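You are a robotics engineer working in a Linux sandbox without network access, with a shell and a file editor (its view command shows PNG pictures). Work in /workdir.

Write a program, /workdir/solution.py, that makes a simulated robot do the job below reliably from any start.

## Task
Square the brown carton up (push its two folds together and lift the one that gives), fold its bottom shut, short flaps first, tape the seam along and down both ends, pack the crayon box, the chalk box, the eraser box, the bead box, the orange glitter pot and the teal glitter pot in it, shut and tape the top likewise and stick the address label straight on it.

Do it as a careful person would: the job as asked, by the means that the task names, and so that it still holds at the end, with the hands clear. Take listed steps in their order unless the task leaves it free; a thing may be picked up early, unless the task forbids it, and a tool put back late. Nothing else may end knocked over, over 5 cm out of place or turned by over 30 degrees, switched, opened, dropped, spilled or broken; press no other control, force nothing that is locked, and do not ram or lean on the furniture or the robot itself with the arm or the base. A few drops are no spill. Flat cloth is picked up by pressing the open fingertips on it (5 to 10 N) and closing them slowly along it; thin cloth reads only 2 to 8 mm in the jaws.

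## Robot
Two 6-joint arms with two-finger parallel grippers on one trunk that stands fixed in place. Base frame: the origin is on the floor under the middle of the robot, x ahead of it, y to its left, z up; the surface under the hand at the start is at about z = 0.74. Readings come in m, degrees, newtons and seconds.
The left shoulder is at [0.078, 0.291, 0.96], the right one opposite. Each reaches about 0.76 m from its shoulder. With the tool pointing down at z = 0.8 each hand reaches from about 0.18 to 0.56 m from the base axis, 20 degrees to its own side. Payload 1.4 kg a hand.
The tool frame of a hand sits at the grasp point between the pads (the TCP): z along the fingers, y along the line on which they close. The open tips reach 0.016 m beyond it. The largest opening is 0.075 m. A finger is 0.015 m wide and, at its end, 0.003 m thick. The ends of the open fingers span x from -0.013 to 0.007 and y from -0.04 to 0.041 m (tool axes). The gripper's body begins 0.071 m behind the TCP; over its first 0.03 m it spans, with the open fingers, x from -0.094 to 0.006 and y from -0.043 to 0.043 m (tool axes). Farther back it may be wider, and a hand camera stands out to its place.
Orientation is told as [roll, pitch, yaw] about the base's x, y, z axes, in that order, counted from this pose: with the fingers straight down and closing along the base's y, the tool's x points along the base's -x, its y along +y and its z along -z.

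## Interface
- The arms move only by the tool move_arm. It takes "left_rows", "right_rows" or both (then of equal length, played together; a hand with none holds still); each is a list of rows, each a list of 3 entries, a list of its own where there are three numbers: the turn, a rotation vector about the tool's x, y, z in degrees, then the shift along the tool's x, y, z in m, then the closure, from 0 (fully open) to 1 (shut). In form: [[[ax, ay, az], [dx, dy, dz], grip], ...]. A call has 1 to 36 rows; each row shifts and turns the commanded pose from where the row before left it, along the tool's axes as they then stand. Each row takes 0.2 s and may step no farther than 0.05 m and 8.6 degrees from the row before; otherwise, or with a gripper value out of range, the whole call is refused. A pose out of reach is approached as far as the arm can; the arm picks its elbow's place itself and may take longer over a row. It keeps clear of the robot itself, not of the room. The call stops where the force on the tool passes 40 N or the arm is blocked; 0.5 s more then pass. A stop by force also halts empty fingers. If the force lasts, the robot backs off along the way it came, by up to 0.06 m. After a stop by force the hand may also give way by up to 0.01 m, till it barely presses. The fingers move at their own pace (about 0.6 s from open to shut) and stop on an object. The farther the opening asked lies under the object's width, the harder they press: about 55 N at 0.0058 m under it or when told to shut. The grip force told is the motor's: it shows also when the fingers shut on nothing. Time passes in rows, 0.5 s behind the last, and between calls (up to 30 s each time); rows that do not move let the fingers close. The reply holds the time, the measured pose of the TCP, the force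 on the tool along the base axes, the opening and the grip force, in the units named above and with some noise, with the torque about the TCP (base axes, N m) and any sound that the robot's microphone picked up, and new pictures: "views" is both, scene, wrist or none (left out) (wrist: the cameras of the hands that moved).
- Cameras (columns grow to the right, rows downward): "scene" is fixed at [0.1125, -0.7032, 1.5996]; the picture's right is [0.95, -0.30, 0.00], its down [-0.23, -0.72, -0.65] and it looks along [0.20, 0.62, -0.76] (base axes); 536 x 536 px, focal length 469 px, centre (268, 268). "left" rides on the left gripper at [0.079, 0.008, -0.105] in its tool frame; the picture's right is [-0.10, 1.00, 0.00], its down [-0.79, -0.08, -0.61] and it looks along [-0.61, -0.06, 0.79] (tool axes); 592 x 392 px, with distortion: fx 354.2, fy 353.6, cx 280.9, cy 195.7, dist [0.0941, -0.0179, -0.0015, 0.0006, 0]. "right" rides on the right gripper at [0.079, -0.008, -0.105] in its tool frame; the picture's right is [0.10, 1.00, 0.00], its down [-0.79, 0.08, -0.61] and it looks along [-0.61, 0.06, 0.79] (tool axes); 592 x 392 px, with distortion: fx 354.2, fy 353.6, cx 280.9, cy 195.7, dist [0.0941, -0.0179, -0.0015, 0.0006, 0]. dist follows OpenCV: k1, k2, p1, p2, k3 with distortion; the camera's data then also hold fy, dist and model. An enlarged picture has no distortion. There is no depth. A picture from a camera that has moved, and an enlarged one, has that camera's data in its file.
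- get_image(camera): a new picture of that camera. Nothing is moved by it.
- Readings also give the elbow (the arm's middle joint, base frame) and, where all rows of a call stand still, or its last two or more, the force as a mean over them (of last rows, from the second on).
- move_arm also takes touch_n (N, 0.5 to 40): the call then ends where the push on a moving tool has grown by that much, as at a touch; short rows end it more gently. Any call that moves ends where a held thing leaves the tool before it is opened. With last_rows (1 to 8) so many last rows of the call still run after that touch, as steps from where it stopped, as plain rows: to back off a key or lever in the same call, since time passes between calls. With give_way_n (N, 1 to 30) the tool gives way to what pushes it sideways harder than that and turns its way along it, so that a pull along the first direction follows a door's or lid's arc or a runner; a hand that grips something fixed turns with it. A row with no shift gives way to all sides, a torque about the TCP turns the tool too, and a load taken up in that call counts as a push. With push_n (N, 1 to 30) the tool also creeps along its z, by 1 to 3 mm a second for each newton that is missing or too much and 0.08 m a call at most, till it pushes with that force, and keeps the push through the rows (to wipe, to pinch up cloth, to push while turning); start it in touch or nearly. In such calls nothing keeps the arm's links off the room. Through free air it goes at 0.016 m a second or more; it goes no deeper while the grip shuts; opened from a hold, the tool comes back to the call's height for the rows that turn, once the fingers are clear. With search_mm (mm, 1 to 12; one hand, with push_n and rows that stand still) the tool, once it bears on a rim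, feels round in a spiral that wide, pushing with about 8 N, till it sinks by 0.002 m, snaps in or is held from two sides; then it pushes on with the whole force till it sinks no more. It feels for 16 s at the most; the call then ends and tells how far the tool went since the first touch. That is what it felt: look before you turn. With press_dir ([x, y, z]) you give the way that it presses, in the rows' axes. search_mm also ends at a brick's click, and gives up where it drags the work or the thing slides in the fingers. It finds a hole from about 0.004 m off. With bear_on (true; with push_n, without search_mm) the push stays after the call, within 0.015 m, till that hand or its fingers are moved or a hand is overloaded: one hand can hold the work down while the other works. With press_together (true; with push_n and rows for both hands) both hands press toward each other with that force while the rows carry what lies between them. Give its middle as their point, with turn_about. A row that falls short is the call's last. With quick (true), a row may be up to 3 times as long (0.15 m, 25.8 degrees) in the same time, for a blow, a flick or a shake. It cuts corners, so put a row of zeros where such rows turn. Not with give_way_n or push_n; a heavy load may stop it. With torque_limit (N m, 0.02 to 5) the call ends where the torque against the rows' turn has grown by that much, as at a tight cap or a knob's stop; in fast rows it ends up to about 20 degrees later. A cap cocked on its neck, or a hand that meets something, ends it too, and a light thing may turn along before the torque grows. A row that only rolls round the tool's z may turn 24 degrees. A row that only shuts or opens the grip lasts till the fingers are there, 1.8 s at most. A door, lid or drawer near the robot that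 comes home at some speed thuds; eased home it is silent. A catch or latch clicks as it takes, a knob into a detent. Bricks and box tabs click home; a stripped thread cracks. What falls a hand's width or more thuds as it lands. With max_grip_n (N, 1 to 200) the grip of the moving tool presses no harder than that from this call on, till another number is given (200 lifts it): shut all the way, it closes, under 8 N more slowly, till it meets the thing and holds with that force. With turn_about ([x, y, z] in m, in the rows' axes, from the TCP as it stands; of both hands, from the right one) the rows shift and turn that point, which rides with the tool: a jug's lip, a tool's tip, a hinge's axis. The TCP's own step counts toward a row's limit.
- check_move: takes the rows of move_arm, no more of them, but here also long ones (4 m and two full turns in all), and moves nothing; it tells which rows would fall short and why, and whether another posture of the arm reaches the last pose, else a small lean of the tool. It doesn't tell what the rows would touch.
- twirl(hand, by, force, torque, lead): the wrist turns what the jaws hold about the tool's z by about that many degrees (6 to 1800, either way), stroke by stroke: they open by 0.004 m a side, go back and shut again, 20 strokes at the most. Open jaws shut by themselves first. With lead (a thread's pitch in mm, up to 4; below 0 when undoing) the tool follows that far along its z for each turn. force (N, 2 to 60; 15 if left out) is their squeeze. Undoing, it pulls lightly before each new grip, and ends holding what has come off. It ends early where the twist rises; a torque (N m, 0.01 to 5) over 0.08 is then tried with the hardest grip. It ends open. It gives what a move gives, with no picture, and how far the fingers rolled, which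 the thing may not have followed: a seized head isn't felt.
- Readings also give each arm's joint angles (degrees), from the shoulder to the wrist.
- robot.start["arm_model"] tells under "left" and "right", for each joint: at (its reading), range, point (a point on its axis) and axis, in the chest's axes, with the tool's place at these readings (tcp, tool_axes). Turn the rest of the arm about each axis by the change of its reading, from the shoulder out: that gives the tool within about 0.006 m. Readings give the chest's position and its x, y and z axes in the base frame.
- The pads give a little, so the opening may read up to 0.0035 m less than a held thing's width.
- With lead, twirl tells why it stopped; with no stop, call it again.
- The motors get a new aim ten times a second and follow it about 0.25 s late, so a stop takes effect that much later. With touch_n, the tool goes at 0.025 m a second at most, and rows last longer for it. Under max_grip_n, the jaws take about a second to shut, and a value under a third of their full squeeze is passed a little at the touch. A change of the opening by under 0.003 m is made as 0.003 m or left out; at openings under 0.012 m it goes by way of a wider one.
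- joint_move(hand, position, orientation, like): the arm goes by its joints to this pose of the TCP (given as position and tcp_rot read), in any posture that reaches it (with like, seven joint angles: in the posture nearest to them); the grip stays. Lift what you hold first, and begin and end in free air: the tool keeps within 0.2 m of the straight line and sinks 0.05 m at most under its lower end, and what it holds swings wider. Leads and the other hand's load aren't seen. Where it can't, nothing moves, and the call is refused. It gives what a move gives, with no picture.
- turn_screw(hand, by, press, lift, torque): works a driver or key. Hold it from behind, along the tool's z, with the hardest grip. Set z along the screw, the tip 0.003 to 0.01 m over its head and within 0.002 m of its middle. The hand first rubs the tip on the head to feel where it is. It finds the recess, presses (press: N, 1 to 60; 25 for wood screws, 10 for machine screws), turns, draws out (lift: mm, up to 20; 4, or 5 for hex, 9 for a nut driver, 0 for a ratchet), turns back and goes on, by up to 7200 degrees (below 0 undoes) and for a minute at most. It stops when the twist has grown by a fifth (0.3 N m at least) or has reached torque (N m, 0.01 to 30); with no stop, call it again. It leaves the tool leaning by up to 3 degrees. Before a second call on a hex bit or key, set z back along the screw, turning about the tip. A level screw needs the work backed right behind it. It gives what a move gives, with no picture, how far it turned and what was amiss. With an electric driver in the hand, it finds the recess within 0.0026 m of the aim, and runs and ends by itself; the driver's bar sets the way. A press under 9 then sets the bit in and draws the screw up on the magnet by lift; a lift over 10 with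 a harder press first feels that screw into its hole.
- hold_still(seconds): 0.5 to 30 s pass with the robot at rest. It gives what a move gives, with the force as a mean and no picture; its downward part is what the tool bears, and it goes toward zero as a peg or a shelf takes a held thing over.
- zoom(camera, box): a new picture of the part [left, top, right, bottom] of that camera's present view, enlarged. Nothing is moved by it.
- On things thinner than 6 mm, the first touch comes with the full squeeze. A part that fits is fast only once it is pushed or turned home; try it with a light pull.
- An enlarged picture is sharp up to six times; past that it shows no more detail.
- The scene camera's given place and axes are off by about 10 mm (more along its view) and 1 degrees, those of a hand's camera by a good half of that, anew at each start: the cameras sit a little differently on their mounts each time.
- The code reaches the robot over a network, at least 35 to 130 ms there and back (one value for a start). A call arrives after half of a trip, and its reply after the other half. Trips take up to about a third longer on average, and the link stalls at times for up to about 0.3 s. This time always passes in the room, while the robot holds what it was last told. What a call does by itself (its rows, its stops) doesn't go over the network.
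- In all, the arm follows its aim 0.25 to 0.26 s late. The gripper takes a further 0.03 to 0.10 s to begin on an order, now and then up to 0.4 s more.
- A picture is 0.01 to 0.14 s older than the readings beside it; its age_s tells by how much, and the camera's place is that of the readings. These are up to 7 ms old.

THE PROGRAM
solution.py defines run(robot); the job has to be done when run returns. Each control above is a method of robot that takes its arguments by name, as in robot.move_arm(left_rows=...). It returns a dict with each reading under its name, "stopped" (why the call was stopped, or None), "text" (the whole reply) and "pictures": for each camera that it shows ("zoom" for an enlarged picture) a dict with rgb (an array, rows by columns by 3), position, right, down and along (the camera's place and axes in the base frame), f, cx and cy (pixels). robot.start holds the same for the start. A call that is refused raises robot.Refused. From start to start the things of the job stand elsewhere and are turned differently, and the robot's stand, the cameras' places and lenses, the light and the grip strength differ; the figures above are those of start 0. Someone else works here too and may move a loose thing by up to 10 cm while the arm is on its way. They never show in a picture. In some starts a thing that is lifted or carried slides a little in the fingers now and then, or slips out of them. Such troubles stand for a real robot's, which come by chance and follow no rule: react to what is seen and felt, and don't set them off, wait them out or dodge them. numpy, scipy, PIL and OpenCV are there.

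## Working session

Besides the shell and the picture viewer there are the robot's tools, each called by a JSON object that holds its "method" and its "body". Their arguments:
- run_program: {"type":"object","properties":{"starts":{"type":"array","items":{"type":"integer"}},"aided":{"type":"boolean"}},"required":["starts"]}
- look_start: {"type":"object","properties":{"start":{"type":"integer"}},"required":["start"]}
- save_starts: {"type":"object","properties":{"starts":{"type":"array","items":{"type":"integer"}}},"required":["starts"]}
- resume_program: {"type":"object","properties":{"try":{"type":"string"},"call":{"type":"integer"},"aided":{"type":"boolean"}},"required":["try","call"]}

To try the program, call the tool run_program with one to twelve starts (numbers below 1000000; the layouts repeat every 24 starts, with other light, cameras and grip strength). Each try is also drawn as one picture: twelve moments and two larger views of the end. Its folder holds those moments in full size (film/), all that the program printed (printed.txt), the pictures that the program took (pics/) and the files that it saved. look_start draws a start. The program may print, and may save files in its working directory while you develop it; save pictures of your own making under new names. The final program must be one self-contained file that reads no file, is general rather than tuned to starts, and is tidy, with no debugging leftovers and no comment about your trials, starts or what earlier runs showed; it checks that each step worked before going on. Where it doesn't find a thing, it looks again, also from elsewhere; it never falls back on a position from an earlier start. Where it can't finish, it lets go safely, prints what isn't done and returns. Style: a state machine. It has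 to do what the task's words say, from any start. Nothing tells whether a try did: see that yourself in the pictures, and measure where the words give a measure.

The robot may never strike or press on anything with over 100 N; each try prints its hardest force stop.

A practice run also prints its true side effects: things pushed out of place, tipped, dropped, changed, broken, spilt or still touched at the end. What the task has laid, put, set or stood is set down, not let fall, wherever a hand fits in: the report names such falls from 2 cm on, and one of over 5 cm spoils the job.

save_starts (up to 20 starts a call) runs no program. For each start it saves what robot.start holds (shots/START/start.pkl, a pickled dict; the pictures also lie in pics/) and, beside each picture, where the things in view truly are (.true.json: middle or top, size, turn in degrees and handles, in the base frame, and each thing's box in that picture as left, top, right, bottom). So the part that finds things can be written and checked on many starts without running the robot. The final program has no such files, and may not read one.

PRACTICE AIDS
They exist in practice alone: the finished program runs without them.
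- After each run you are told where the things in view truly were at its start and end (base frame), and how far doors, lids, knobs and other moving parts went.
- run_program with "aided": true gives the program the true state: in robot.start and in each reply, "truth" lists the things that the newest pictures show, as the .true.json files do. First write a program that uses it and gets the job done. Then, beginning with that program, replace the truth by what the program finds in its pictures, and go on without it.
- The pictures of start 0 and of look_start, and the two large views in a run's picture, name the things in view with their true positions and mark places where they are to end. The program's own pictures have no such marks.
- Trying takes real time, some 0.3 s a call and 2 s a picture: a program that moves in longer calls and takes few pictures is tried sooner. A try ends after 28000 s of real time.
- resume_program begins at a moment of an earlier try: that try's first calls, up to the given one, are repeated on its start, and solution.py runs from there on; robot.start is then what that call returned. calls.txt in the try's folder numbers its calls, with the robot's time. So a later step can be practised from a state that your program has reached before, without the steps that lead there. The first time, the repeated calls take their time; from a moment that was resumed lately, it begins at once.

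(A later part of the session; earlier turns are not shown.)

{"method": "resume_program", "body": {"try": "099_start14", "call": 210}}

```text
start 14: the program ran to its end; ended at 403 s after 141 calls; force stops 0; side effects: mailing back bottom is still touched; picture: runs/101_start14/film.png
truly, at the start (base frame, m): brown carton middle [0.458, 0.111, 0.742], turned -97.0 degrees; crayon box middle [0.397, 0.357, 0.75], turned -139.0 degrees; brown carton inside top [0.419, 0.116, 0.818], turned -97.0 degrees; chalk box middle [0.515, 0.395, 0.752], turned -133.0 degrees; eraser box middle [0.652, 0.281, 0.754], turned -88.0 degrees; bead box middle [0.668, 0.488, 0.755], turned 157.0 degrees; orange glitter pot middle [0.612, 0.379, 0.761], turned -89.0 degrees; teal glitter pot middle [0.458, 0.507, 0.761], turned 27.0 degrees; address label middle [0.58, -0.406, 0.815], turned -89.0 degrees; brown carton back bottom flap middle [0.357, -0.027, 0.751], turned to 0.0 degrees (shut 90.0, open 0.0); brown carton back wall middle [0.44, -0.037, 0.751], turned to 178.0 degrees (shut 90.0, open 0.0); brown carton front bottom flap middle [0.375, 0.122, 0.742], turned to 0.0 degrees (shut 90.0, open 0.0); brown carton left bottom flap middle [0.383, 0.151, 0.748], turned to 0.0 degrees (shut 90.0, open 0.0); brown carton left wall middle [0.462, 0.141, 0.748], turned to 2.0 degrees (shut 90.0, open 0.0); brown carton back top flap middle [0.523, -0.048, 0.751], turned to 0.0 degrees (shut 90.0, open 0.0); brown carton front top flap middle [0.542, 0.101, 0.742], turned to 0.0 degrees (shut 90.0, open 0.0)
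truly, at the end (base frame, m): brown carton middle [0.423, -0.112, 0.861], turned -35.0 degrees; crayon box middle [0.397, 0.357, 0.75], turned -139.0 degrees; brown carton inside top [0.467, -0.048, 0.901], turned -35.0 degrees; chalk box middle [0.515, 0.395, 0.752], turned -133.0 degrees; eraser box middle [0.652, 0.281, 0.754], turned -88.0 degrees; bead box middle [0.668, 0.488, 0.755], turned 157.0 degrees; orange glitter pot middle [0.612, 0.379, 0.761], turned -89.0 degrees; teal glitter pot middle [0.458, 0.507, 0.761], turned 27.0 degrees; address label middle [0.58, -0.406, 0.815], turned -89.0 degrees; brown carton right bottom flap middle [0.526, -0.088, 0.903], turned to 89.6 degrees (shut 90.0, open 0.0); brown carton back bottom flap middle [0.493, -0.019, 0.909], turned to 87.3 degrees (shut 90.0, open 0.0); brown carton right wall middle [0.557, -0.11, 0.861], turned to 88.2 degrees (shut 90.0, open 0.0); brown carton back wall middle [0.514, 0.012, 0.861], turned to 91.8 degrees (shut 90.0, open 0.0); brown carton front bottom flap middle [0.423, -0.112, 0.945], turned to -1.4 degrees (shut 90.0, open 0.0); brown carton left bottom flap middle [0.412, -0.012, 0.904], turned to 89.4 degrees (shut 90.0, open 0.0); brown carton left wall middle [0.381, 0.011, 0.861], turned to 88.2 degrees (shut 90.0, open 0.0)
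truly, parts that move: brown carton back bottom flap turns from 90 (shut) to 0 (open) degrees: 0 at the start, 0 to 90 on the way, 87.3 at the end; brown carton back wall turns from 90 (shut) to 0 (open) degrees: 178 at the start, 91.8 to 178 on the way, 91.8 at the end; brown carton front bottom flap turns from 90 (shut) to 0 (open) degrees: 0 at the start, -1.4 to 0 on the way, -1.4 at the end; brown carton left bottom flap turns from 90 (shut) to 0 (open) degrees: 0 at the start, 0 to 89.7 on the way, 89.4 at the end; brown carton left wall turns from 90 (shut) to 0 (open) degrees: 2 at the start, 2 to 88.2 on the way, 88.2 at the end; brown carton back top flap turns from 90 (shut) to 0 (open) degrees: 0 at the start, 0 to 0 on the way, 0 at the end; brown carton front top flap turns from 90 (shut) to 0 (open) degrees: 0 at the start, 0 to 1.4 on the way, 1 at the end; brown carton right bottom flap turns from 90 (shut) to 0 (open) degrees: 89.7 at the start, 89.6 to 89.7 on the way, 89.6 at the end
state fold todo 10
```

```bash
cd /workdir; cat runs/101_start14/log.txt | cut -c1-500; cat > dev/t40.py <<'EOF'
import sys, pickle; sys.path.insert(0,'tmp')
import builtins; builtins.log=lambda *a:None
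from lib import *
sp, sR, wl, qr, wr, out = pickle.load(open(sys.argv[1],'rb'))
from collections import Counter
print(Counter(re.sub(r'[-\d.]+','#',o[3])[:200] for o in out))
EOF
python3 dev/t40.py runs/101_start14/probe.pkl
```

```text
q [50.089 26.827 64.379 53.853 94.723 11.121] [19.643 41.39  65.146 42.506 66.442 -5.449] 0.0445 0.0
q [41.808  7.08  79.234 56.615 90.397  3.839] [19.622 41.382 65.12  42.456 66.323 -5.466]
11 every row is in reach
13 every row is in reach
2 every row is in reach
8 every row is in reach
47 every row is in reach
1 every row is in reach
end #166 t384 wall 38 ['fold the bottom shut and tape it', 'pack the crayon box', 'pack the chalk box', 'pack the eraser box', 'pack the bead box', 'pack the orange glitter pot', 'pack the teal glitter pot', 'fold the top shut and tape it', 'stick the label on', 'put the tape gun back']
Counter({'every row is in reach': 128, 'left hand would fall short: row # (row #: the arm would meet the other arm; short by # m and # degrees; no clear posture reaches the last pose from here; it does with the tool turned by [#, #, #] degr': 9, 'left hand would fall short: row # (row #: the arm would meet the other arm; short by # m and # degrees; no clear posture reaches the last pose from here)': 3})
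```

```bash
cd /workdir; cat > dev/t40.py <<'EOF'
import sys, pickle; sys.path.insert(0,'tmp')
import builtins; builtins.log=lambda *a:None
from lib import *
sp, sR, wl, qr, wr, out = pickle.load(open(sys.argv[1],'rb'))
def arm(h,w):
    a=object.__new__(Arm); a.hand=h; a.errors=np.zeros(22); a.width=w; a.load=np.zeros((0,4)); return a
L,R=arm('left',wl),arm('right',wr)
th,tr=R.balls(qr[None]); th=th[0]
rows=[]
for p,Rm,q,t in out:
    m,rr=L.balls(q[None]); g=np.linalg.norm(m[0][:,None]-th,axis=-1)-rr[:,None]-tr
    i,j=np.unravel_index(g.argmin(),g.shape)
    s=re.search(r'short by ([\d.]+) m and ([\d.]+)',t)
    rows.append((round(1000*g.min()),int(i),int(j),s.groups() if s else ''))
rows.sort(key=lambda r:r[0])
print([r for r in rows if r[3]])
print([r[:3] for r in rows if not r[3]][:60])
EOF
python3 dev/t40.py runs/101_start14/probe.pkl; sed -n 8,26p runs/036_start14/log.txt | cut -c1-600; grep -n "^210\|^ *210" runs/099_start14/calls.txt | cut -c1-300
```

```text
[(0, 20, 6, ('0.012', '3.0')), (1, 8, 6, ('0.013', '2.0')), (3, 22, 2, ('0.039', '9.0')), (5, 25, 2, ('0.048', '5.0')), (5, 18, 4, ('0.01', '2.0')), (6, 20, 35, ('0.013', '3.0')), (8, 11, 5, ('0.019', '7.0')), (9, 18, 2, ('0.043', '9.0')), (10, 25, 5, ('0.006', '3.0')), (11, 9, 2, ('0.025', '6.0')), (19, 26, 3, ('0.03', '8.0')), (30, 18, 3, ('0.022', '6.0'))]
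[(0, 15, 29), (1, 9, 12), (1, 13, 29), (1, 25, 9), (2, 26, 12), (2, 11, 36), (3, 9, 40), (3, 22, 12), (3, 19, 8), (3, 26, 6), (4, 18, 15), (4, 18, 9), (5, 18, 8), (5, 8, 5), (5, 24, 35), (6, 25, 4), (7, 17, 10), (8, 40, 29), (8, 26, 29), (8, 20, 29), (9, 9, 37), (9, 9, 9), (9, 20, 32), (9, 18, 4), (9, 26, 11), (9, 9, 8), (10, 8, 5), (10, 26, 32), (11, 18, 10), (11, 8, 4), (11, 11, 29), (12, 18, 9), (12, 18, 2), (12, 18, 9), (12, 9, 4), (13, 18, 9), (13, 9, 36), (13, 9, 12), (13, 11, 6), (14, 13, 29), (14, 18, 7), (16, 17, 29), (16, 9, 29), (16, 25, 4), (16, 20, 29), (18, 9, 36), (19, 17, 36), (19, 9, 6), (19, 26, 29), (20, 18, 40), (21, 17, 14), (21, 17, 40), (21, 40, 4), (21, 9, 9), (22, 9, 4), (22, 24, 5), (23, 18, 6), (23, 9, 9), (23, 18, 4), (23, 9, 6)]
   #119 60  Kb:13 Fb:0 Lb:-0 Rb:-3 Kw:113 Lw:67 Rw:67 in (412,133,902) -98.0 F (335,144,863) tilt 91
    tube (401,105,862) yaw -98 axis (-2,0,-100) th 67 n8 res 1.2
  #120 t177 move_arm !! stopped in row 1 (left hand): the arm was blocked (arm near the other arm); the commanded pose is now the measured one stops so far: 1 ; stopped in row 1 (left hand): the arm was blocked (arm near the other arm); the commanded pose is now the measured one
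#120 t177 90 l (453,100,977) e(0,0,0) r(0,0,0) f(0,0,0) w2 | r (392,-63,934) e(0,0,0) r(0,0,0) f(0,0,0) w0
   #121 90  Kb:12 Fb:0 Lb:-0 Rb:-2 Kw:113 Lw:67 Rw:67 in (411,133,901) -98.0 F (335,143,863) tilt 91
    tube (401,105,862) yaw -98 axis (-1,0,-100) th 67 n8 res 1.1
== s90 #121 t177 wall 20
  #122 t179 move_arm !!  left hand out of reach, approached as far as the arm can: row 2 (row 2: the arm would meet the other arm; short by 0.008 m and 1.0 degrees) ; stops so far: 1
#122 t179 120 l (452,98,976) e(0,0,0) r(0,0,0) f(0,0,0) w2 | r (391,-62,923) e(0,0,0) r(0,0,0) f(0,0,0) w0
   #123 120  Kb:12 Fb:0 Lb:-0 Rb:-2 Rt:-0 Kw:113 Rw:67 in (411,133,901) -98.0 F (334,143,863) tilt 91
    tube (400,105,862) yaw -98 axis (-1,0,-100) th 67 n8 res 1.1
  #124 t180 move_arm !!  left hand out of reach, approached as far as the arm can: row 1 (row 1: the arm would meet the other arm; short by 0.025 m and 3.0 degrees) ; right hand out of reach, approached as far as the arm can: row 1 (row 1: the arm would meet the other arm; short by 0.01 m and 2.0 degrees) ; stops so far: 1
#124 t180 150 l (452,98,976) e(0,0,0) r(0,0,0) f(0,0,0) w2 | r (392,-61,923) e(0,0,0) r(0,0,0) f(0,0,0) w0
   #125 150  Kb:12 Fb:0 Lb:-0 Rb:-2 Rt:-0 Kw:113 Rw:67 in (411,133,901) -98.0 F (334,143,863) tilt 91
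    tube (400,105,862) yaw -98 axis (-1,0,-100) th 67 n8 res 1.1
  #126 t180 move_arm !! stopped in row 1 (left hand): the arm was blocked (arm near the other arm); the commanded pose is now the measured one left hand out of reach, approached as far as the arm can: row 1 (row 1: the arm would meet the other arm; short by 0.02 m and 2.0 degrees) ; right hand out of reach, approached as far as the arm can: row 1 (row 1: the arm would meet the other arm; short by 0.007 m and 2.0 degrees) ; stops so far: 2 
   #127 off  Kb:12 Fb:0 Lb:-0 Rb:-2 Rt:-0 Kw:113 Rw:67 in (410,133,901) -98.0 F (334,143,863) tilt 91
    tube (400,105,862) yaw -98 axis (-2,0,-100) th 67 n8 res 1.2
== off #127 t180 wall 26
210:210 382.1 s move_arm
```

```bash
cd /workdir; cat dev/off.py; cat dev/dry.py
```

```text
import sys,json,glob,pickle; sys.path.insert(0,'/workdir/tmp')
from lib import *
np.set_printoptions(precision=3, suppress=True, linewidth=200)
class FakeRobot:
    def __init__(s,n=12): s.start=pickle.load(open('/workdir/shots/%d/start.pkl'%n,'rb'))
def fake_body():
    b=Body(FakeRobot())
    for h,a in b.arms.items(): a.q=a.aim=a.angles(PARK[h])
    return b
def truth(n):
    T={}
    for f in sorted(glob.glob('/workdir/shots/%d/pics/*.true.json'%n)):
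        j=json.load(open(f))
        for t in (j['things'] if isinstance(j,dict) else j): T[t['name']]=t
    return T
def log(*a): print(*a)
def ints(v): return '(' + ','.join('%d' % round(x) for x in v) + ')'
import lib; lib.log=log
def why(b,h,poses,obstacles=(),width=None):
    out=[]
    for P in poses:
        q=b.arms[h].angles(P); m,r=b.arms[h].balls(q[None],width); s='j%s:%.0f'%(ints(q),room_in_joints(q))
        if len(obstacles):
            d=np.array([distance_to(o,m[0])-r for o in obstacles]); k=np.unravel_index(d.argmin(),d.shape); s+=' o%d b%d %.0f'%(k[0],k[1],1000*d.min())
        out.append(s)
    print('   ',' | '.join(out))
lib.ints=ints; lib.dbg=lib.arms=lambda *a,**k: None
EDGE={0:.18,1:.25,2:.20,3:.26,4:.33,5:.31,6:.30,7:.29,8:.27,9:.26,10:.27,11:.34,12:.24,13:.20,14:.30,15:.31,16:.22,17:.38,18:.31,19:.19,20:.30,21:.30,22:.2,23:.21}
def work_spot_of(n):
    x=float(np.clip(.47,EDGE[n]+.125,max(EDGE[n]+.30,.45))); return x,-.05-.5*max(x-.47,0),-38
def flat_truth(T):
    if 'brown carton' in T: t=T['brown carton']; return level(*t['centre'][:2],TABLE,t['yaw'])@level(.0732,0,0,0)
    t=T['brown carton back wall']; return level(*t['centre'][:2],TABLE,heading(t['axis'])+90)@level(-.0765,0,0,0)
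"""kinematic dry run: python3 dev/dry.py [-v] layouts..."""
import sys,time,traceback
from off import *
import lib
VERB='-v' in sys.argv
LINES=[]
def _log(*a):
    LINES.append(' '.join(map(str,a)))
    if VERB: print(*a)
lib.log=_log
for n in ('seen','tape_views','inside_view','label_view'): setattr(lib,n,lambda *a,**k: None)
LAY=pickle.load(open('/workdir/tmp/layouts.pkl','rb'))
class Refused(Exception): pass
FakeRobot.Refused=Refused; FakeRobot.calls=0
W={}
def play(self,paths,**o):
    job=W['job']; n=max(len(p) for p in paths.values()); W['t']+=.2*n+.6
    for h,path in paths.items():
        a=self.arms[h]; q=np.array([r[0] for r in path])
        skip=W.get('target'); things={k:v for k,v in self.things.items() if k not in('carton',skip) and not(k=='gun' and h=='right')}
        if 'gun' in self.things and h=='left': things['gun']=self.things['gun']
        m,r=a.balls(q)
        for k,t in things.items():
            d=(distance_to(t,m)-r).min()
            if d<.004 and not(k=='feeder' and job.state=='label' and d>-.004): W['hits'].setdefault((job.state,h,k),[]).append(d)
        rj=room_in_joints(q).min()
        if rj<1: W['hits'].setdefault((job.state,h,'joints'),[]).append(rj/1000)
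        d=min((distance_to(b,m[:,4:])-np.minimum(r[4:],.022)).min() for b in (STAND,MAST))
        if d<-.003: W['hits'].setdefault((job.state,h,'stand'),[]).append(d)
        was=a.grip; a.q=a.aim=q[-1]; a.grip=path[-1][1]; a.force=path[-1][2]
        a.width=max(WIDEST*(1-a.grip),W['width'][h])
        if was==1 and a.grip<1: W['width'][h]=0
    g=self.clearance('left',self.left.q[None],[],self.right.q)[0]
    if g<-.003: W['hits'].setdefault((job.state,'both','arms'),[]).append(g)
    return True
Body.play=play; Body.wait=lambda s,t: None; Body.picture=lambda s,*a,**k: None; Body.look=lambda s,*a,**k: None; Body.overview=lambda s: None
def wrapf(name,pre):
    f=getattr(lib,name)
    def g(*a,**k): pre(*a,**k); return f(*a,**k)
    setattr(lib,name,g)
wrapf('take_gun',lambda *a: W['width'].update(right=.021))
def prepick(body,name,place,grip): W['width']['left']=section(GOODS[name],grip._replace(skew=0)); W['target']=name
wrapf('pick',prepick)
lib.dbg=lib.arms=lambda *a,**k: None
_pinch=StandingUp.pinch; StandingUp.pinch=lambda s: (_pinch(s),True)[1]
def seek(self,*names):
    self.body.park(*self.body.idle); self.table=W['table']
    for n in names:
        self.note(n,self.places.get(n) or W['places'][n])
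    return []
Eyes.seek=seek; Eyes.confirm=lambda s,n,h: True
def flat(self,guess=None):
    f=guess or W['flat']; self.body.things['carton']=moved(FLAT,f); return f
Eyes.flat=flat
def carton(self,guess,**d):
    self.body.things['carton']=guess; self.body.unblock(panel_corners(guess).reshape(-1,3)); return guess
Eyes.carton=carton
def cal(self):
    for h in HANDS:
        P=calibration_poses(self.body,h,self.flat,11)
        if len(P)<11: _log('!! calibration poses',h,len(P))
    return 'survey'
Job.calibrate=cal
def dry(n,until=None):
    pl,tb,fl=LAY[n]; pl={k:Pose(*v) for k,v in pl.items()}
    if n==19: pl['gun']=level(.42,-.24,TABLE,0)
    if n==23: pl['gun']=level(.47,-.19,TABLE,0)
    if n==16: pl['bead box']=level(.4,.4,TABLE,20)
    job=Job(FakeRobot(n)); del LINES[:]
    W.update(job=job,places=pl,table=tb,flat=Pose(*fl),t=0,hits={},width=dict(left=0,right=0),target=None)
    t0=time.time(); seq=[]; err=''
    try:
        while job.state and job.state!=until:
            _log('==',job.state); seq.append(job.state); t1=time.time(); job.step()
            if time.time()-t1>12: _log('!! slow',seq[-1],round(time.time()-t1))
    except Exception as e: err=traceback.format_exc()[-400:] if not isinstance(e,Trouble) else str(e)
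    c=Counter(seq)
    print('L%d sim %.0fs cpu %.0fs'%(n,W['t'],time.time()-t0),{k:v for k,v in c.items() if k in('make_room','place_flat','pack','return_gun')},err)
    for l in LINES:
        if l.startswith(('TROUBLE','!!','  gun rest','  work','  slide','  squaring')): print('     ',l[:170])
    for k,v in W['hits'].items(): print('      HIT',k,round(1000*min(v)))
    return job
if __name__=='__main__':
    for a in sys.argv[1:]:
        if a!='-v': dry(int(a))
```

```bash
cd /workdir; python3 - <<'EOF'
import re
p='src/d_body.py'; s=open(p).read()
s=s.replace("""            gaps.append((apart - radii[:, None] - their_radii).min((1, 2)) - ELBOW_ROOM)""",
"""            mine, other = (size + ELBOW_ROOM * (np.arange(len(size)) < 6) for size in (radii, their_radii))
            gaps.append((apart - mine[:, None] - other).min((1, 2)) - HAND_ROOM)""")
s=s.replace("ELBOW_ROOM, FREE_AIR = .025, .022","HAND_ROOM, ELBOW_ROOM, FREE_AIR = .025, .018, .022")
open(p,'w').write(s)
p='src/g2_flaps.py'; s=open(p).read()
old=s[s.index("        keys = pinch_keys(carton.upper[RIGHT], 20, 45, 65)"):s.index("    def short_flaps")]
new='''        self.span = [astride(carton, RIGHT, SPAN, Key(angle, 0, .07, radius))
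                     for angle, radius in ((20, .056), (45, .055), (70, .048), (90, .041))]
        pin = [carton.on_flap(LEFT, angle, radius, .06) for angle, radius in ((69, .048), (90, .04))]
        keys = pinch_keys(carton.upper[RIGHT], 20, 45, 65) + [Key(35, 35, .03, .045, True), clear_of(35)]
        _, self.lean = best_hold(body, "left", RIGHT, keys, [self.one_down], holds(5, 9))
        for _ in range(2):
            partners = body.left.angles(stack([*self.turn[5:], *self.lean[::2], self.span[0], self.span[-1]]))
            R = body.attitude("right", [pin[0] + .03 * Z, *pin], [carton.flap(RIGHT), carton.flap(RIGHT, 1, 45)],
                              [self.one_down.flap(LEFT)], partners)
            self.pin = [tip_at(point, R) for point in pin]
            _, self.lean = best_hold(body, "left", RIGHT, keys, [self.one_down], holds(5, 9), [body.right.angles(self.pin[1])])

'''
s=s.replace(old,new)
open(p,'w').write(s)
EOF
cat src/*.py > tmp/lib.py; cat > dev/t41.py <<'EOF'
from off import *
import time
b=fake_body()
for x,y,yaw,lower in ((.468,-.052,-35,OPEN),(.47,-.05,-38,OPEN),(.47,-.05,-38,SHUT),(.51,-.07,-38,OPEN),(.51,-.07,-38,SHUT),(.44,-.05,-42,OPEN)):
    print(x,y,yaw,lower[0]); t=time.time()
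    Folding(b,standing(x,y,yaw,upper=(0,60 if lower==OPEN else 25,0,0),lower=lower)); print('   t',round(time.time()-t,1))
EOF
cd dev; OMP_NUM_THREADS=1 python3 t41.py | grep -v stance
```

```text
0.468 -0.052 -35 0.0
  hold left L (-0.09, 64, -1) (21,35,32,30,29,17,17)
  hold left R (0.05, -32, 1) (18,24,30,36,19,34,30)
  attitude right (14,11,2,18,19,18,19,12,4,18,19,18,19,18,19,18,19,18,19) (13,73,-67)
  hold left R (0.05, -40, 1) (19,31,36,41,26,40,36)
  attitude right (19,10,4,22,23,22,23,17,10,22,23,22,23,22,23,22,23,22,23) (13,73,-67)
  hold left R (0.05, -44, 1) (19,34,33,24,29,26,39)
   t 3.4
0.47 -0.05 -38 0.0
  hold left L (-0.09, 64, -1) (19,35,32,31,29,17,17)
  hold left R (0.05, -36, 1) (24,29,33,37,19,36,32)
  attitude right (18,10,4,22,23,22,23,18,12,22,23,22,23,22,23,22,23,22,23) (13,73,-67)
  hold left R (0.05, -40, 1) (20,33,27,18,22,21,35)
  attitude right (16,15,8,19,21,19,21,15,8,19,21,19,21,19,21,19,21,19,21) (29,51,-81)
  hold left R (0.05, -48, 1) (21,39,42,40,29,42,39)
   t 3.3
0.47 -0.05 -38 90.0
  hold left L (-0.09, 60, -1) (20,35,31,26,24,9,6)
  hold left R (0.05, -36, 1) (32,35,39,37,19,41,38)
  attitude right (13,15,8,16,17,16,17,12,11,16,17,16,17,16,17,16,17,16,17) (10,58,-81)
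  hold left R (0.05, -40, 1) (24,31,41,31,22,34,41)
  attitude right (18,15,11,21,21,21,21,14,12,21,21,21,21,21,21,21,21,21,21) (10,58,-81)
  hold left R (0.05, -48, 1) (38,44,40,21,29,21,34)
   t 3.4
0.51 -0.07 -38 0.0
  hold left L (-0.09, 64, -1) (24,33,30,25,29,17,17)
  hold left R (0.05, -40, 1) (20,26,29,34,22,32,28)
  attitude right (11,2,1,15,16,15,16,15,16,15,16,15,16,15,16,15,16,15,16) (15,85,-50)
  hold left R (0.05, -40, 1) (20,26,29,34,22,32,28)
  attitude right (11,2,1,15,16,15,16,15,16,15,16,15,16,15,16,15,16,15,16) (15,85,-50)
  hold left R (0.05, -40, 1) (20,26,29,34,22,32,28)
   t 3.3
0.51 -0.07 -38 90.0
  hold left L (-0.09, 64, -1) (19,34,30,25,29,12,17)
  hold left R (0.05, -36, 1) (25,28,32,34,19,33,31)
  attitude right (16,10,4,19,19,19,19,15,14,19,19,19,19,19,19,19,19,19,19) (13,73,-67)
  hold left R (0.05, -40, 1) (22,28,27,18,22,21,34)
  attitude right (16,10,4,19,19,19,19,19,19,19,19,19,19,19,19,19,19,19,19) (13,73,-67)
  hold left R (0.05, -40, 1) (22,28,27,18,22,21,34)
   t 3.3
0.44 -0.05 -42 0.0
  hold left L (-0.09, 64, -1) (25,32,31,27,29,17,17)
  hold left R (0.05, -40, 1) (32,36,39,37,19,41,38)
  attitude right (17,21,16,21,22,21,22,21,22,21,22,21,22,21,22,21,22,21,22) (10,58,-81)
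  hold left R (0.05, -48, 1) (38,42,39,22,26,22,34)
  attitude right (17,21,16,21,22,21,22,21,22,21,22,21,22,21,22,21,22,21,22) (10,58,-81)
  hold left R (0.05, -48, 1) (38,42,39,22,26,22,34)
   t 3.4
```

```bash
cd /workdir; cat src/g7_see.py
```

```text
# ---------------------------------------------------------------- finding things
#
# A thing is found by painting its outline over a picture and moving it until it covers its own colours.

def tint(own, otherwise=0.3):
    """Evidence for a thing in each pixel: 1 for its own colour, -1 for the table's."""
    return lambda rgb: np.where(own(rgb), 1, np.where(is_table(rgb), -1, otherwise)).astype(np.float32)


def hued(hues, saturations, values=(45, 999)):
    return lambda rgb: coloured(rgb, hues, saturations, values)


def is_bright_green(rgb):
    return coloured(rgb, (105, 160), (.28, 1)) & (rgb[..., 1] - (rgb[..., 0] + rgb[..., 2]) / 2 > 41)


def is_white(rgb):
    return coloured(rgb, (0, 360), (0, .2), (135, 999)) & ~is_table(rgb)


def drum(x, y, radius, low, high):
    return np.array([vec(x + radius * cos(a), y + radius * sin(a), z) for a in range(0, 360, 20) for z in (low, high)])


def brick(low, high, frame=BASE):
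    return corners_of(block(frame, low, high))


# A look has layers, each a tint and the convex parts that have it, and the ways that the thing may be turned.
Look = namedtuple("Look", "layers yaws")
COLOURS = {"crayon box": hued((41, 70), (.38, 1)), "chalk box": is_bright_green,
           "eraser box": hued((250, 285), (.25, 1)), "bead box": hued((318, 352), (.14, .6)),
           "orange glitter pot": hued((14, 35), (.57, 1), (150, 999)), "teal glitter pot": hued((174, 196), (.42, 1))}
CARD_FACE = Pose(np.zeros(3), rot(Y, 25))
LOOKS = {name: Look([(tint(COLOURS[name]), [drum(0, 0, good.size[0] / 2, 0, good.size[2]) if is_round(good) else rim(good)])],
                    [0] if is_round(good) else range(0, 180, 10)) for name, good in GOODS.items()}
LOOKS["gun"] = Look([(tint(hued((348, 372), (.42, 1)), -.6),
                      [drum(.032, .009, .034, .052, .056), brick((-.153, -.028, .013), (-.028, -.006, .045))])], range(0, 360, 8))
LOOKS["feeder"] = Look([(tint(hued((190, 260), (.08, .6), (10, 130)), 0), [brick((-.031, -.058, 0), (.083, .058, .072))]),
                        (tint(is_white, -.6), [brick((*-LABEL / 2, .075), (*LABEL / 2, .075))])], range(0, 360, 10))
LOOKS["card"] = Look([(tint(is_white, .5), [brick((0, -.21, 0), (.003, .21, .297), CARD_FACE)])], range(-40, 41, 10))
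BOARD = tint(hued((14, 50), (.24, .9), (25, 999)), -.1)

Fit = namedtuple("Fit", "found own contrast seen")
UNSEEN = Fit(None, 0.0, 0.0, 0.0)


class View:
    """A picture redrawn round a point, as evidence for the layers of a look."""

    SIZE = 200

    def __init__(self, camera, middle, radius, tints):
        away = middle - camera.pose.p
        self.pose = Pose(camera.pose.p, axes(away, x=camera.pose.R[:, 0]))
        self.f = self.SIZE / 2 * np.sqrt(max(dot(away, away) / radius ** 2 - 1, .7))
        across = (np.arange(self.SIZE) - (self.SIZE - 1) / 2) / self.f
        spots = self.pose @ np.stack(np.broadcast_arrays(across, across[:, None], 1.0), -1)
        self.rgb, self.seen = camera.colours(spots)
        self.evidence = [test(self.rgb) * self.seen for test in tints]

    def project(self, points):
        local = self.pose.local(points)
        return local[..., :2] * (self.f / np.maximum(local[..., 2:], .02)) + (self.SIZE - 1) / 2

    def masks(self, layers):
        picture = np.zeros((self.SIZE, self.SIZE), np.uint8)
        for number, parts in enumerate(layers, 1):
            for part in parts:
                cv2.fillConvexPoly(picture, cv2.convexHull((16 * self.project(part) + .5).astype(np.int32)), number, shift=4)
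        return [(picture == number + 1).view(np.uint8) for number in range(len(layers))]

    def score(self, layers):
        return sum(cv2.mean(evidence, mask)[0] * cv2.countNonZero(mask)
                   for evidence, mask in zip(self.evidence, self.masks(layers)))

    def evidence_round(self, layers):
        """For the last layer: the evidence within its outline and round it, and how much of it is seen."""
        mask = self.masks(layers)[-1]
        ring = cv2.dilate(mask, np.ones((17, 17), np.uint8)) > cv2.dilate(mask, np.ones((5, 5), np.uint8))
        within = self.evidence[-1][(mask > 0) & self.seen]
        return within, self.evidence[-1][ring & self.seen], len(within) / max(mask.sum(), 1)


def judged(views, found, layers):
    within, ring, seen = zip(*(view.evidence_round(layers) for view in views))
    within, ring = np.concatenate(within), np.concatenate(ring)
    if min(len(within), len(ring)) < 20:
        return UNSEEN
    return Fit(found, (within == 1).mean(), within.mean() - ring.mean(), sum(seen))


def search(score, spread, rounds=20):
    """The numbers with the highest score, sought at random in a cloud that narrows round the best ones."""
    random, size = np.random.default_rng(0), 12 + 4 * len(spread)
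    weights = np.log(size // 4 + .5) - np.log(np.arange(1, size // 4 + 1))
    weights /= weights.sum()
    best, cloud = np.zeros(len(spread)), np.diag(np.square(spread) + 1e-14)
    for _ in range(rounds):
        steps = random.normal(size=(size, len(spread))) @ np.linalg.cholesky(cloud).T
        good = steps[np.argsort([-score(best + step) for step in steps])[:len(weights)]]
        best, cloud = best + weights @ good, .5 * cloud + .5 * good.T @ (good * weights[:, None])
    return best


def layers_at(look, place):
    return [[place @ part for part in parts] for _, parts in look.layers]


def views_of(cameras, points, margin, tints):
    middle = (points.min(0) + points.max(0)) / 2
    return [View(camera, middle, np.linalg.norm(points - middle, axis=1).max() + margin, tints) for camera in cameras]


def locate(cameras, look, place, spread=.01, turns=(0,)):
    """Where a thing lies that is near a place, turned from it by about one of these angles."""
    anchor = place @ look.layers[0][1][0].mean(0)
    starts = [place.turned(rot(Z, turn), anchor) for turn in turns]
    points = np.vstack([part for start in starts for parts in layers_at(look, start) for part in parts])
    views = views_of(cameras, points, .01 + 2 * spread, [test for test, _ in look.layers])

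    def score(place):
        return sum(view.score(layers_at(look, place)) for view in views)

    def varied(x):
        return start.turned(rot(Z, x[2]), anchor).shifted(vec(x[0], x[1], 0))

    start = max(starts, key=score)
    found = varied(search(lambda x: score(varied(x)), (spread, spread, 8.0 * (len(look.yaws) > 1))))
    return judged(views, found, layers_at(look, found))


def spot(camera, look):
    """The likeliest place of a thing anywhere in a picture."""
    test, (part, *_) = look.layers[0]
    anchor, step = part.mean(0), .002
    size = np.sqrt(part[:, :2].var(0).mean())
    points = grid((.1, -.75), (1.05, .75), step, TABLE + (part[:, 2].max() + anchor[2]) / 2)
    colours, seen = camera.colours(points)
    own = cv2.resize(((test(colours) == 1) & seen).astype(np.float32), None, fx=.5, fy=.5, interpolation=cv2.INTER_AREA)
    points = points[:2 * own.shape[0]:2, :2 * own.shape[1]:2]
    density = cv2.GaussianBlur(own, (0, 0), .35 * size / step) - cv2.GaussianBlur(own, (0, 0), size / step)
    fits = []
    for _ in range(3):
        at = points[np.unravel_index(density.argmax(), density.shape)]
        density[np.linalg.norm(points - at, axis=-1) < 2 * size] = 0
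        fit = locate([camera], look, level(*(at - anchor)[:2], TABLE, 0), size / 3, look.yaws)
        fits.append(fit if fit is UNSEEN else locate([camera], look, fit.found, size / 6, (0, 90)[:1 + (len(look.yaws) == 18)]))
    return max(fits, key=lambda fit: fit.own * fit.contrast * min(fit.seen / .4, 1))


def table_top(camera):
    """The corners of what a picture shows of the table."""
    points = grid((.1, -.9), (1.3, .9), .005, TABLE)
    colours, seen = camera.colours(points)
    pieces, _ = ndimage.label(ndimage.binary_opening(is_table(colours) & seen, iterations=3))
    sizes = np.bincount(pieces.ravel())
    green = points[(pieces > 0) & (sizes[pieces] > 400)][:, :2]
    return cv2.convexHull(green.astype(np.float32))[:, 0]


def grounded(carton):
    return carton._replace(pose=carton.pose.shifted((TABLE - panel_corners(carton)[..., 2].min()) * Z))


def panel_corners(carton):
    return np.array([corners_of(panel) for panel in carton.panels])


def open_edges(carton, eye):
    """Points on the edges of the upper flaps and on the corners of the walls, their directions,
    which of them lie on a cut edge that shows the board's flutes, and which are in sight."""
    panels = carton.panels
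    frames, halves = stack([panel.pose for panel in panels]), np.array([panel.half for panel in panels])
    along = np.linspace(-.85, .85, 6)
    spots = vec(*[(0, t, 1) for t in np.linspace(-.9, .9, 20)], *[(0, s, t) for s in (1, -1) for t in along])
    points = frames.p[:8, None] + np.einsum("nij,nkj->nki", frames.R[:8], spots * halves[:8, None])
    directions = np.where(spots[:, 2:] == 1, frames.R[:8, None, :, 1], frames.R[:8, None, :, 2])
    points, directions = points.reshape(-1, 3), directions.reshape(-1, 3)
    start, end = (np.einsum("nji,nkj->nki", frames.R, p - frames.p[:, None]) for p in (points, eye[None]))
    part = start[..., :1] / (start[..., :1] - end[..., :1] + 1e-9)
    crossed = (np.abs(start + part * (end - start))[..., 1:] < halves[:, None, 1:]).all(-1)
    cut = np.outer(np.arange(8) > 3, spots[:, 2] == 1).ravel()
    return points, directions, cut, ~(crossed & (np.abs(start[..., 0]) > .005) & (part[..., 0] > 0)).any(0)


def locate_carton(cameras, carton, spread=.012, turn=6.0, shear=0.0, bend=(6.0,) * 4):
    """The carton as it stands or lies, from a guess and how far its place, corner and upper flaps may be off."""
    views = views_of(cameras, panel_corners(carton).reshape(-1, 3), .015 + 2 * spread, [BOARD])
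    slopes = [np.dstack(np.gradient(cv2.GaussianBlur(np.log(view.rgb.sum(-1) + 30), (0, 0), .9))[::-1]) * view.seen[..., None]
              for view in views]
    spreads = vec(spread, spread, turn, shear, *bend)

    def varied(x):
        pose = carton.pose.turned(rot(Z, x[2]), carton.pose.p).shifted(vec(x[0], x[1], 0))
        return grounded(Carton(pose, carton.corner + x[3], tuple(np.clip(carton.upper + x[4:], -40, 100)), carton.lower))

    def score(x, sharp=0.0):
        guess = varied(x)
        total = sum(view.score([panel_corners(guess)]) for view in views) - 6 * np.sum((x / (spreads + 1e-6)) ** 2)
        for view, slope in zip(views, slopes) if sharp else ():
            points, directions, cut, shown = open_edges(guess, view.pose.p)
            pixels = view.project(points)
            along = unit(view.project(points + .01 * directions) - pixels)
            there = cv2.remap(slope, pixels[None].astype(np.float32), None, cv2.INTER_LINEAR)[0]
            step, flutes = np.abs(dot(there, along[:, ::-1] * vec(-1, 1))), np.abs(dot(there, along)) * cut
            total += sharp * (np.minimum(step / .06, 1) + 1.5 * np.minimum(flutes / .04, 1)) @ shown
        return total

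    x = search(score, spreads, 16)
    for side in np.argsort(bend)[::-1]:
        x = max((x + step * np.eye(8)[4 + side] for step in np.arange(-2.5, 2.51, .125) * bend[side]), key=lambda x: score(x, 6))
    x = x + search(lambda step: score(x + step, 6), np.minimum(spreads, vec(.002, .002, 1, 1.5, 3, 3, 3, 3)), 12)
    return judged(views, varied(x), [panel_corners(varied(x))])


def is_sure(fit, seen=.5):
    return fit.own > .15 and fit.contrast > .8 and fit.seen > seen


def outline_of(name, place):
    """The block that the arms keep away from."""
    if name in GOODS:
        return solid(GOODS[name], place)
    return {"gun": block(place, (-.155, -.065, 0), (.155, .065, .06)), "feeder": feeder_under(place.shifted(.075 * Z)),
            "card": block(place @ CARD_FACE, (0, -.21, 0), (.15, .21, .3))}[name]


class Eyes:
    """Knows where the things lie, and looks for them again when asked."""

    LOOKOUTS = (("left", .45, .35), ("right", .45, -.35), ("left", .6, .15), ("right", .6, -.1), ("left", .35, .1))

    def __init__(self, body):
        self.body, self.places, self.table = body, {}, None

    def on_table(self, points):
        """How far points lie within the table's edges."""
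        return inside(self.table, points)

    def note(self, name, place):
        self.places[name], self.body.things[name] = place, outline_of(name, place)
        return place

    def beside_carton(self, name, camera):
        """The picture, with what the carton may hide of one of the goods marked as unseen."""
        carton = self.body.things.get("carton")
        if name in GOODS and isinstance(carton, Carton):
            camera = camera.placed(camera.pose)
            camera.clear = camera.clear.copy()
            points = panel_corners(carton).reshape(-1, 3)
            if camera.pose.local(points)[:, 2].min() > .03:
                cv2.fillConvexPoly(camera.clear, cv2.convexHull(camera.project(points).astype(np.int32)), 0)
        return camera

    def overviews(self):
        """Pictures of the table: from the scene camera, and then from hands that are free to look round."""
        body = self.body
        body.park(*body.idle)
        camera = body.overview()
        if self.table is None:
            self.table = table_top(camera)
        yield camera.confine(self.table)
        for hand, x, y in self.LOOKOUTS:
            if hand in body.idle:
                camera = body.view(hand, vec(x, y, TABLE), .4)
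                body.park(hand)
                yield camera.confine(self.table)

    def seek(self, *names):
        """Look for things all over the table; give the names of those that were not found."""
        missing = list(names)
        for camera in self.overviews():
            for name in list(missing):
                fit = spot(self.beside_carton(name, camera), LOOKS[name]); seen(name, fit, [camera])
                if is_sure(fit, .4):
                    self.note(name, fit.found)
                    missing.remove(name)
            if not missing:
                break
        return missing

    def find(self, name):
        if self.seek(name):
            raise Trouble(f"the {name} is not to be seen")
        return self.places[name]

    def confirm(self, name, hand):
        """Whether a hand's camera, or else the scene camera, shows the thing about where it was; notes just where."""
        was, cameras = self.places[name], [self.body.picture(hand)]
        if name in GOODS:
            cameras.append(self.beside_carton(name, self.body.look(was.p, .12)))
        fit = locate(cameras, LOOKS[name], was, .006); seen(name, fit, cameras)
        if is_sure(fit, .2):
            return near(self.note(name, fit.found), was, .012, 8)
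        self.find(name)
        return False

    def flat(self, guess=None):
        """The frame of the flat carton: near a guess, or anywhere on the table."""
        body = self.body
        flat = guess and flat_from_edges([body.look(guess.p, .28)], guess)
        for camera in () if flat else self.overviews():
            flat = spot_flat(camera)
            close = flat and (body.look(flat.p, .28) if near(camera.pose, body.scene.pose, .1, 10) else camera)
            flat = flat and facing_of_flat(close, flat)
            flat = flat and (flat_from_edges([close], flat) or flat)
            if flat:
                break
        if not flat:
            raise Trouble("the flat carton is not to be seen")
        body.things["carton"] = moved(FLAT, flat); seen("flat", flat, [])
        return flat

    def carton(self, guess, **doubt):
        """The carton as it is now, from a guess; None if it is not like that."""
        body = self.body
        points = panel_corners(guess).reshape(-1, 3)
        body.things["carton"] = guess
        body.unblock(points)
        cameras = [body.look(points.mean(0), .26)]
        for hand in [None] + body.idle[::-1]:
            if hand:
                cameras.append(body.view(hand, guess.pose.p, .38))
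            fit = locate_carton(cameras, guess, **doubt); seen("carton", fit, cameras, guess, doubt)
            if fit.own > .82 and fit.contrast > 1.45 and fit.seen > .55:
                body.things["carton"] = fit.found
                return fit.found
        return None
```

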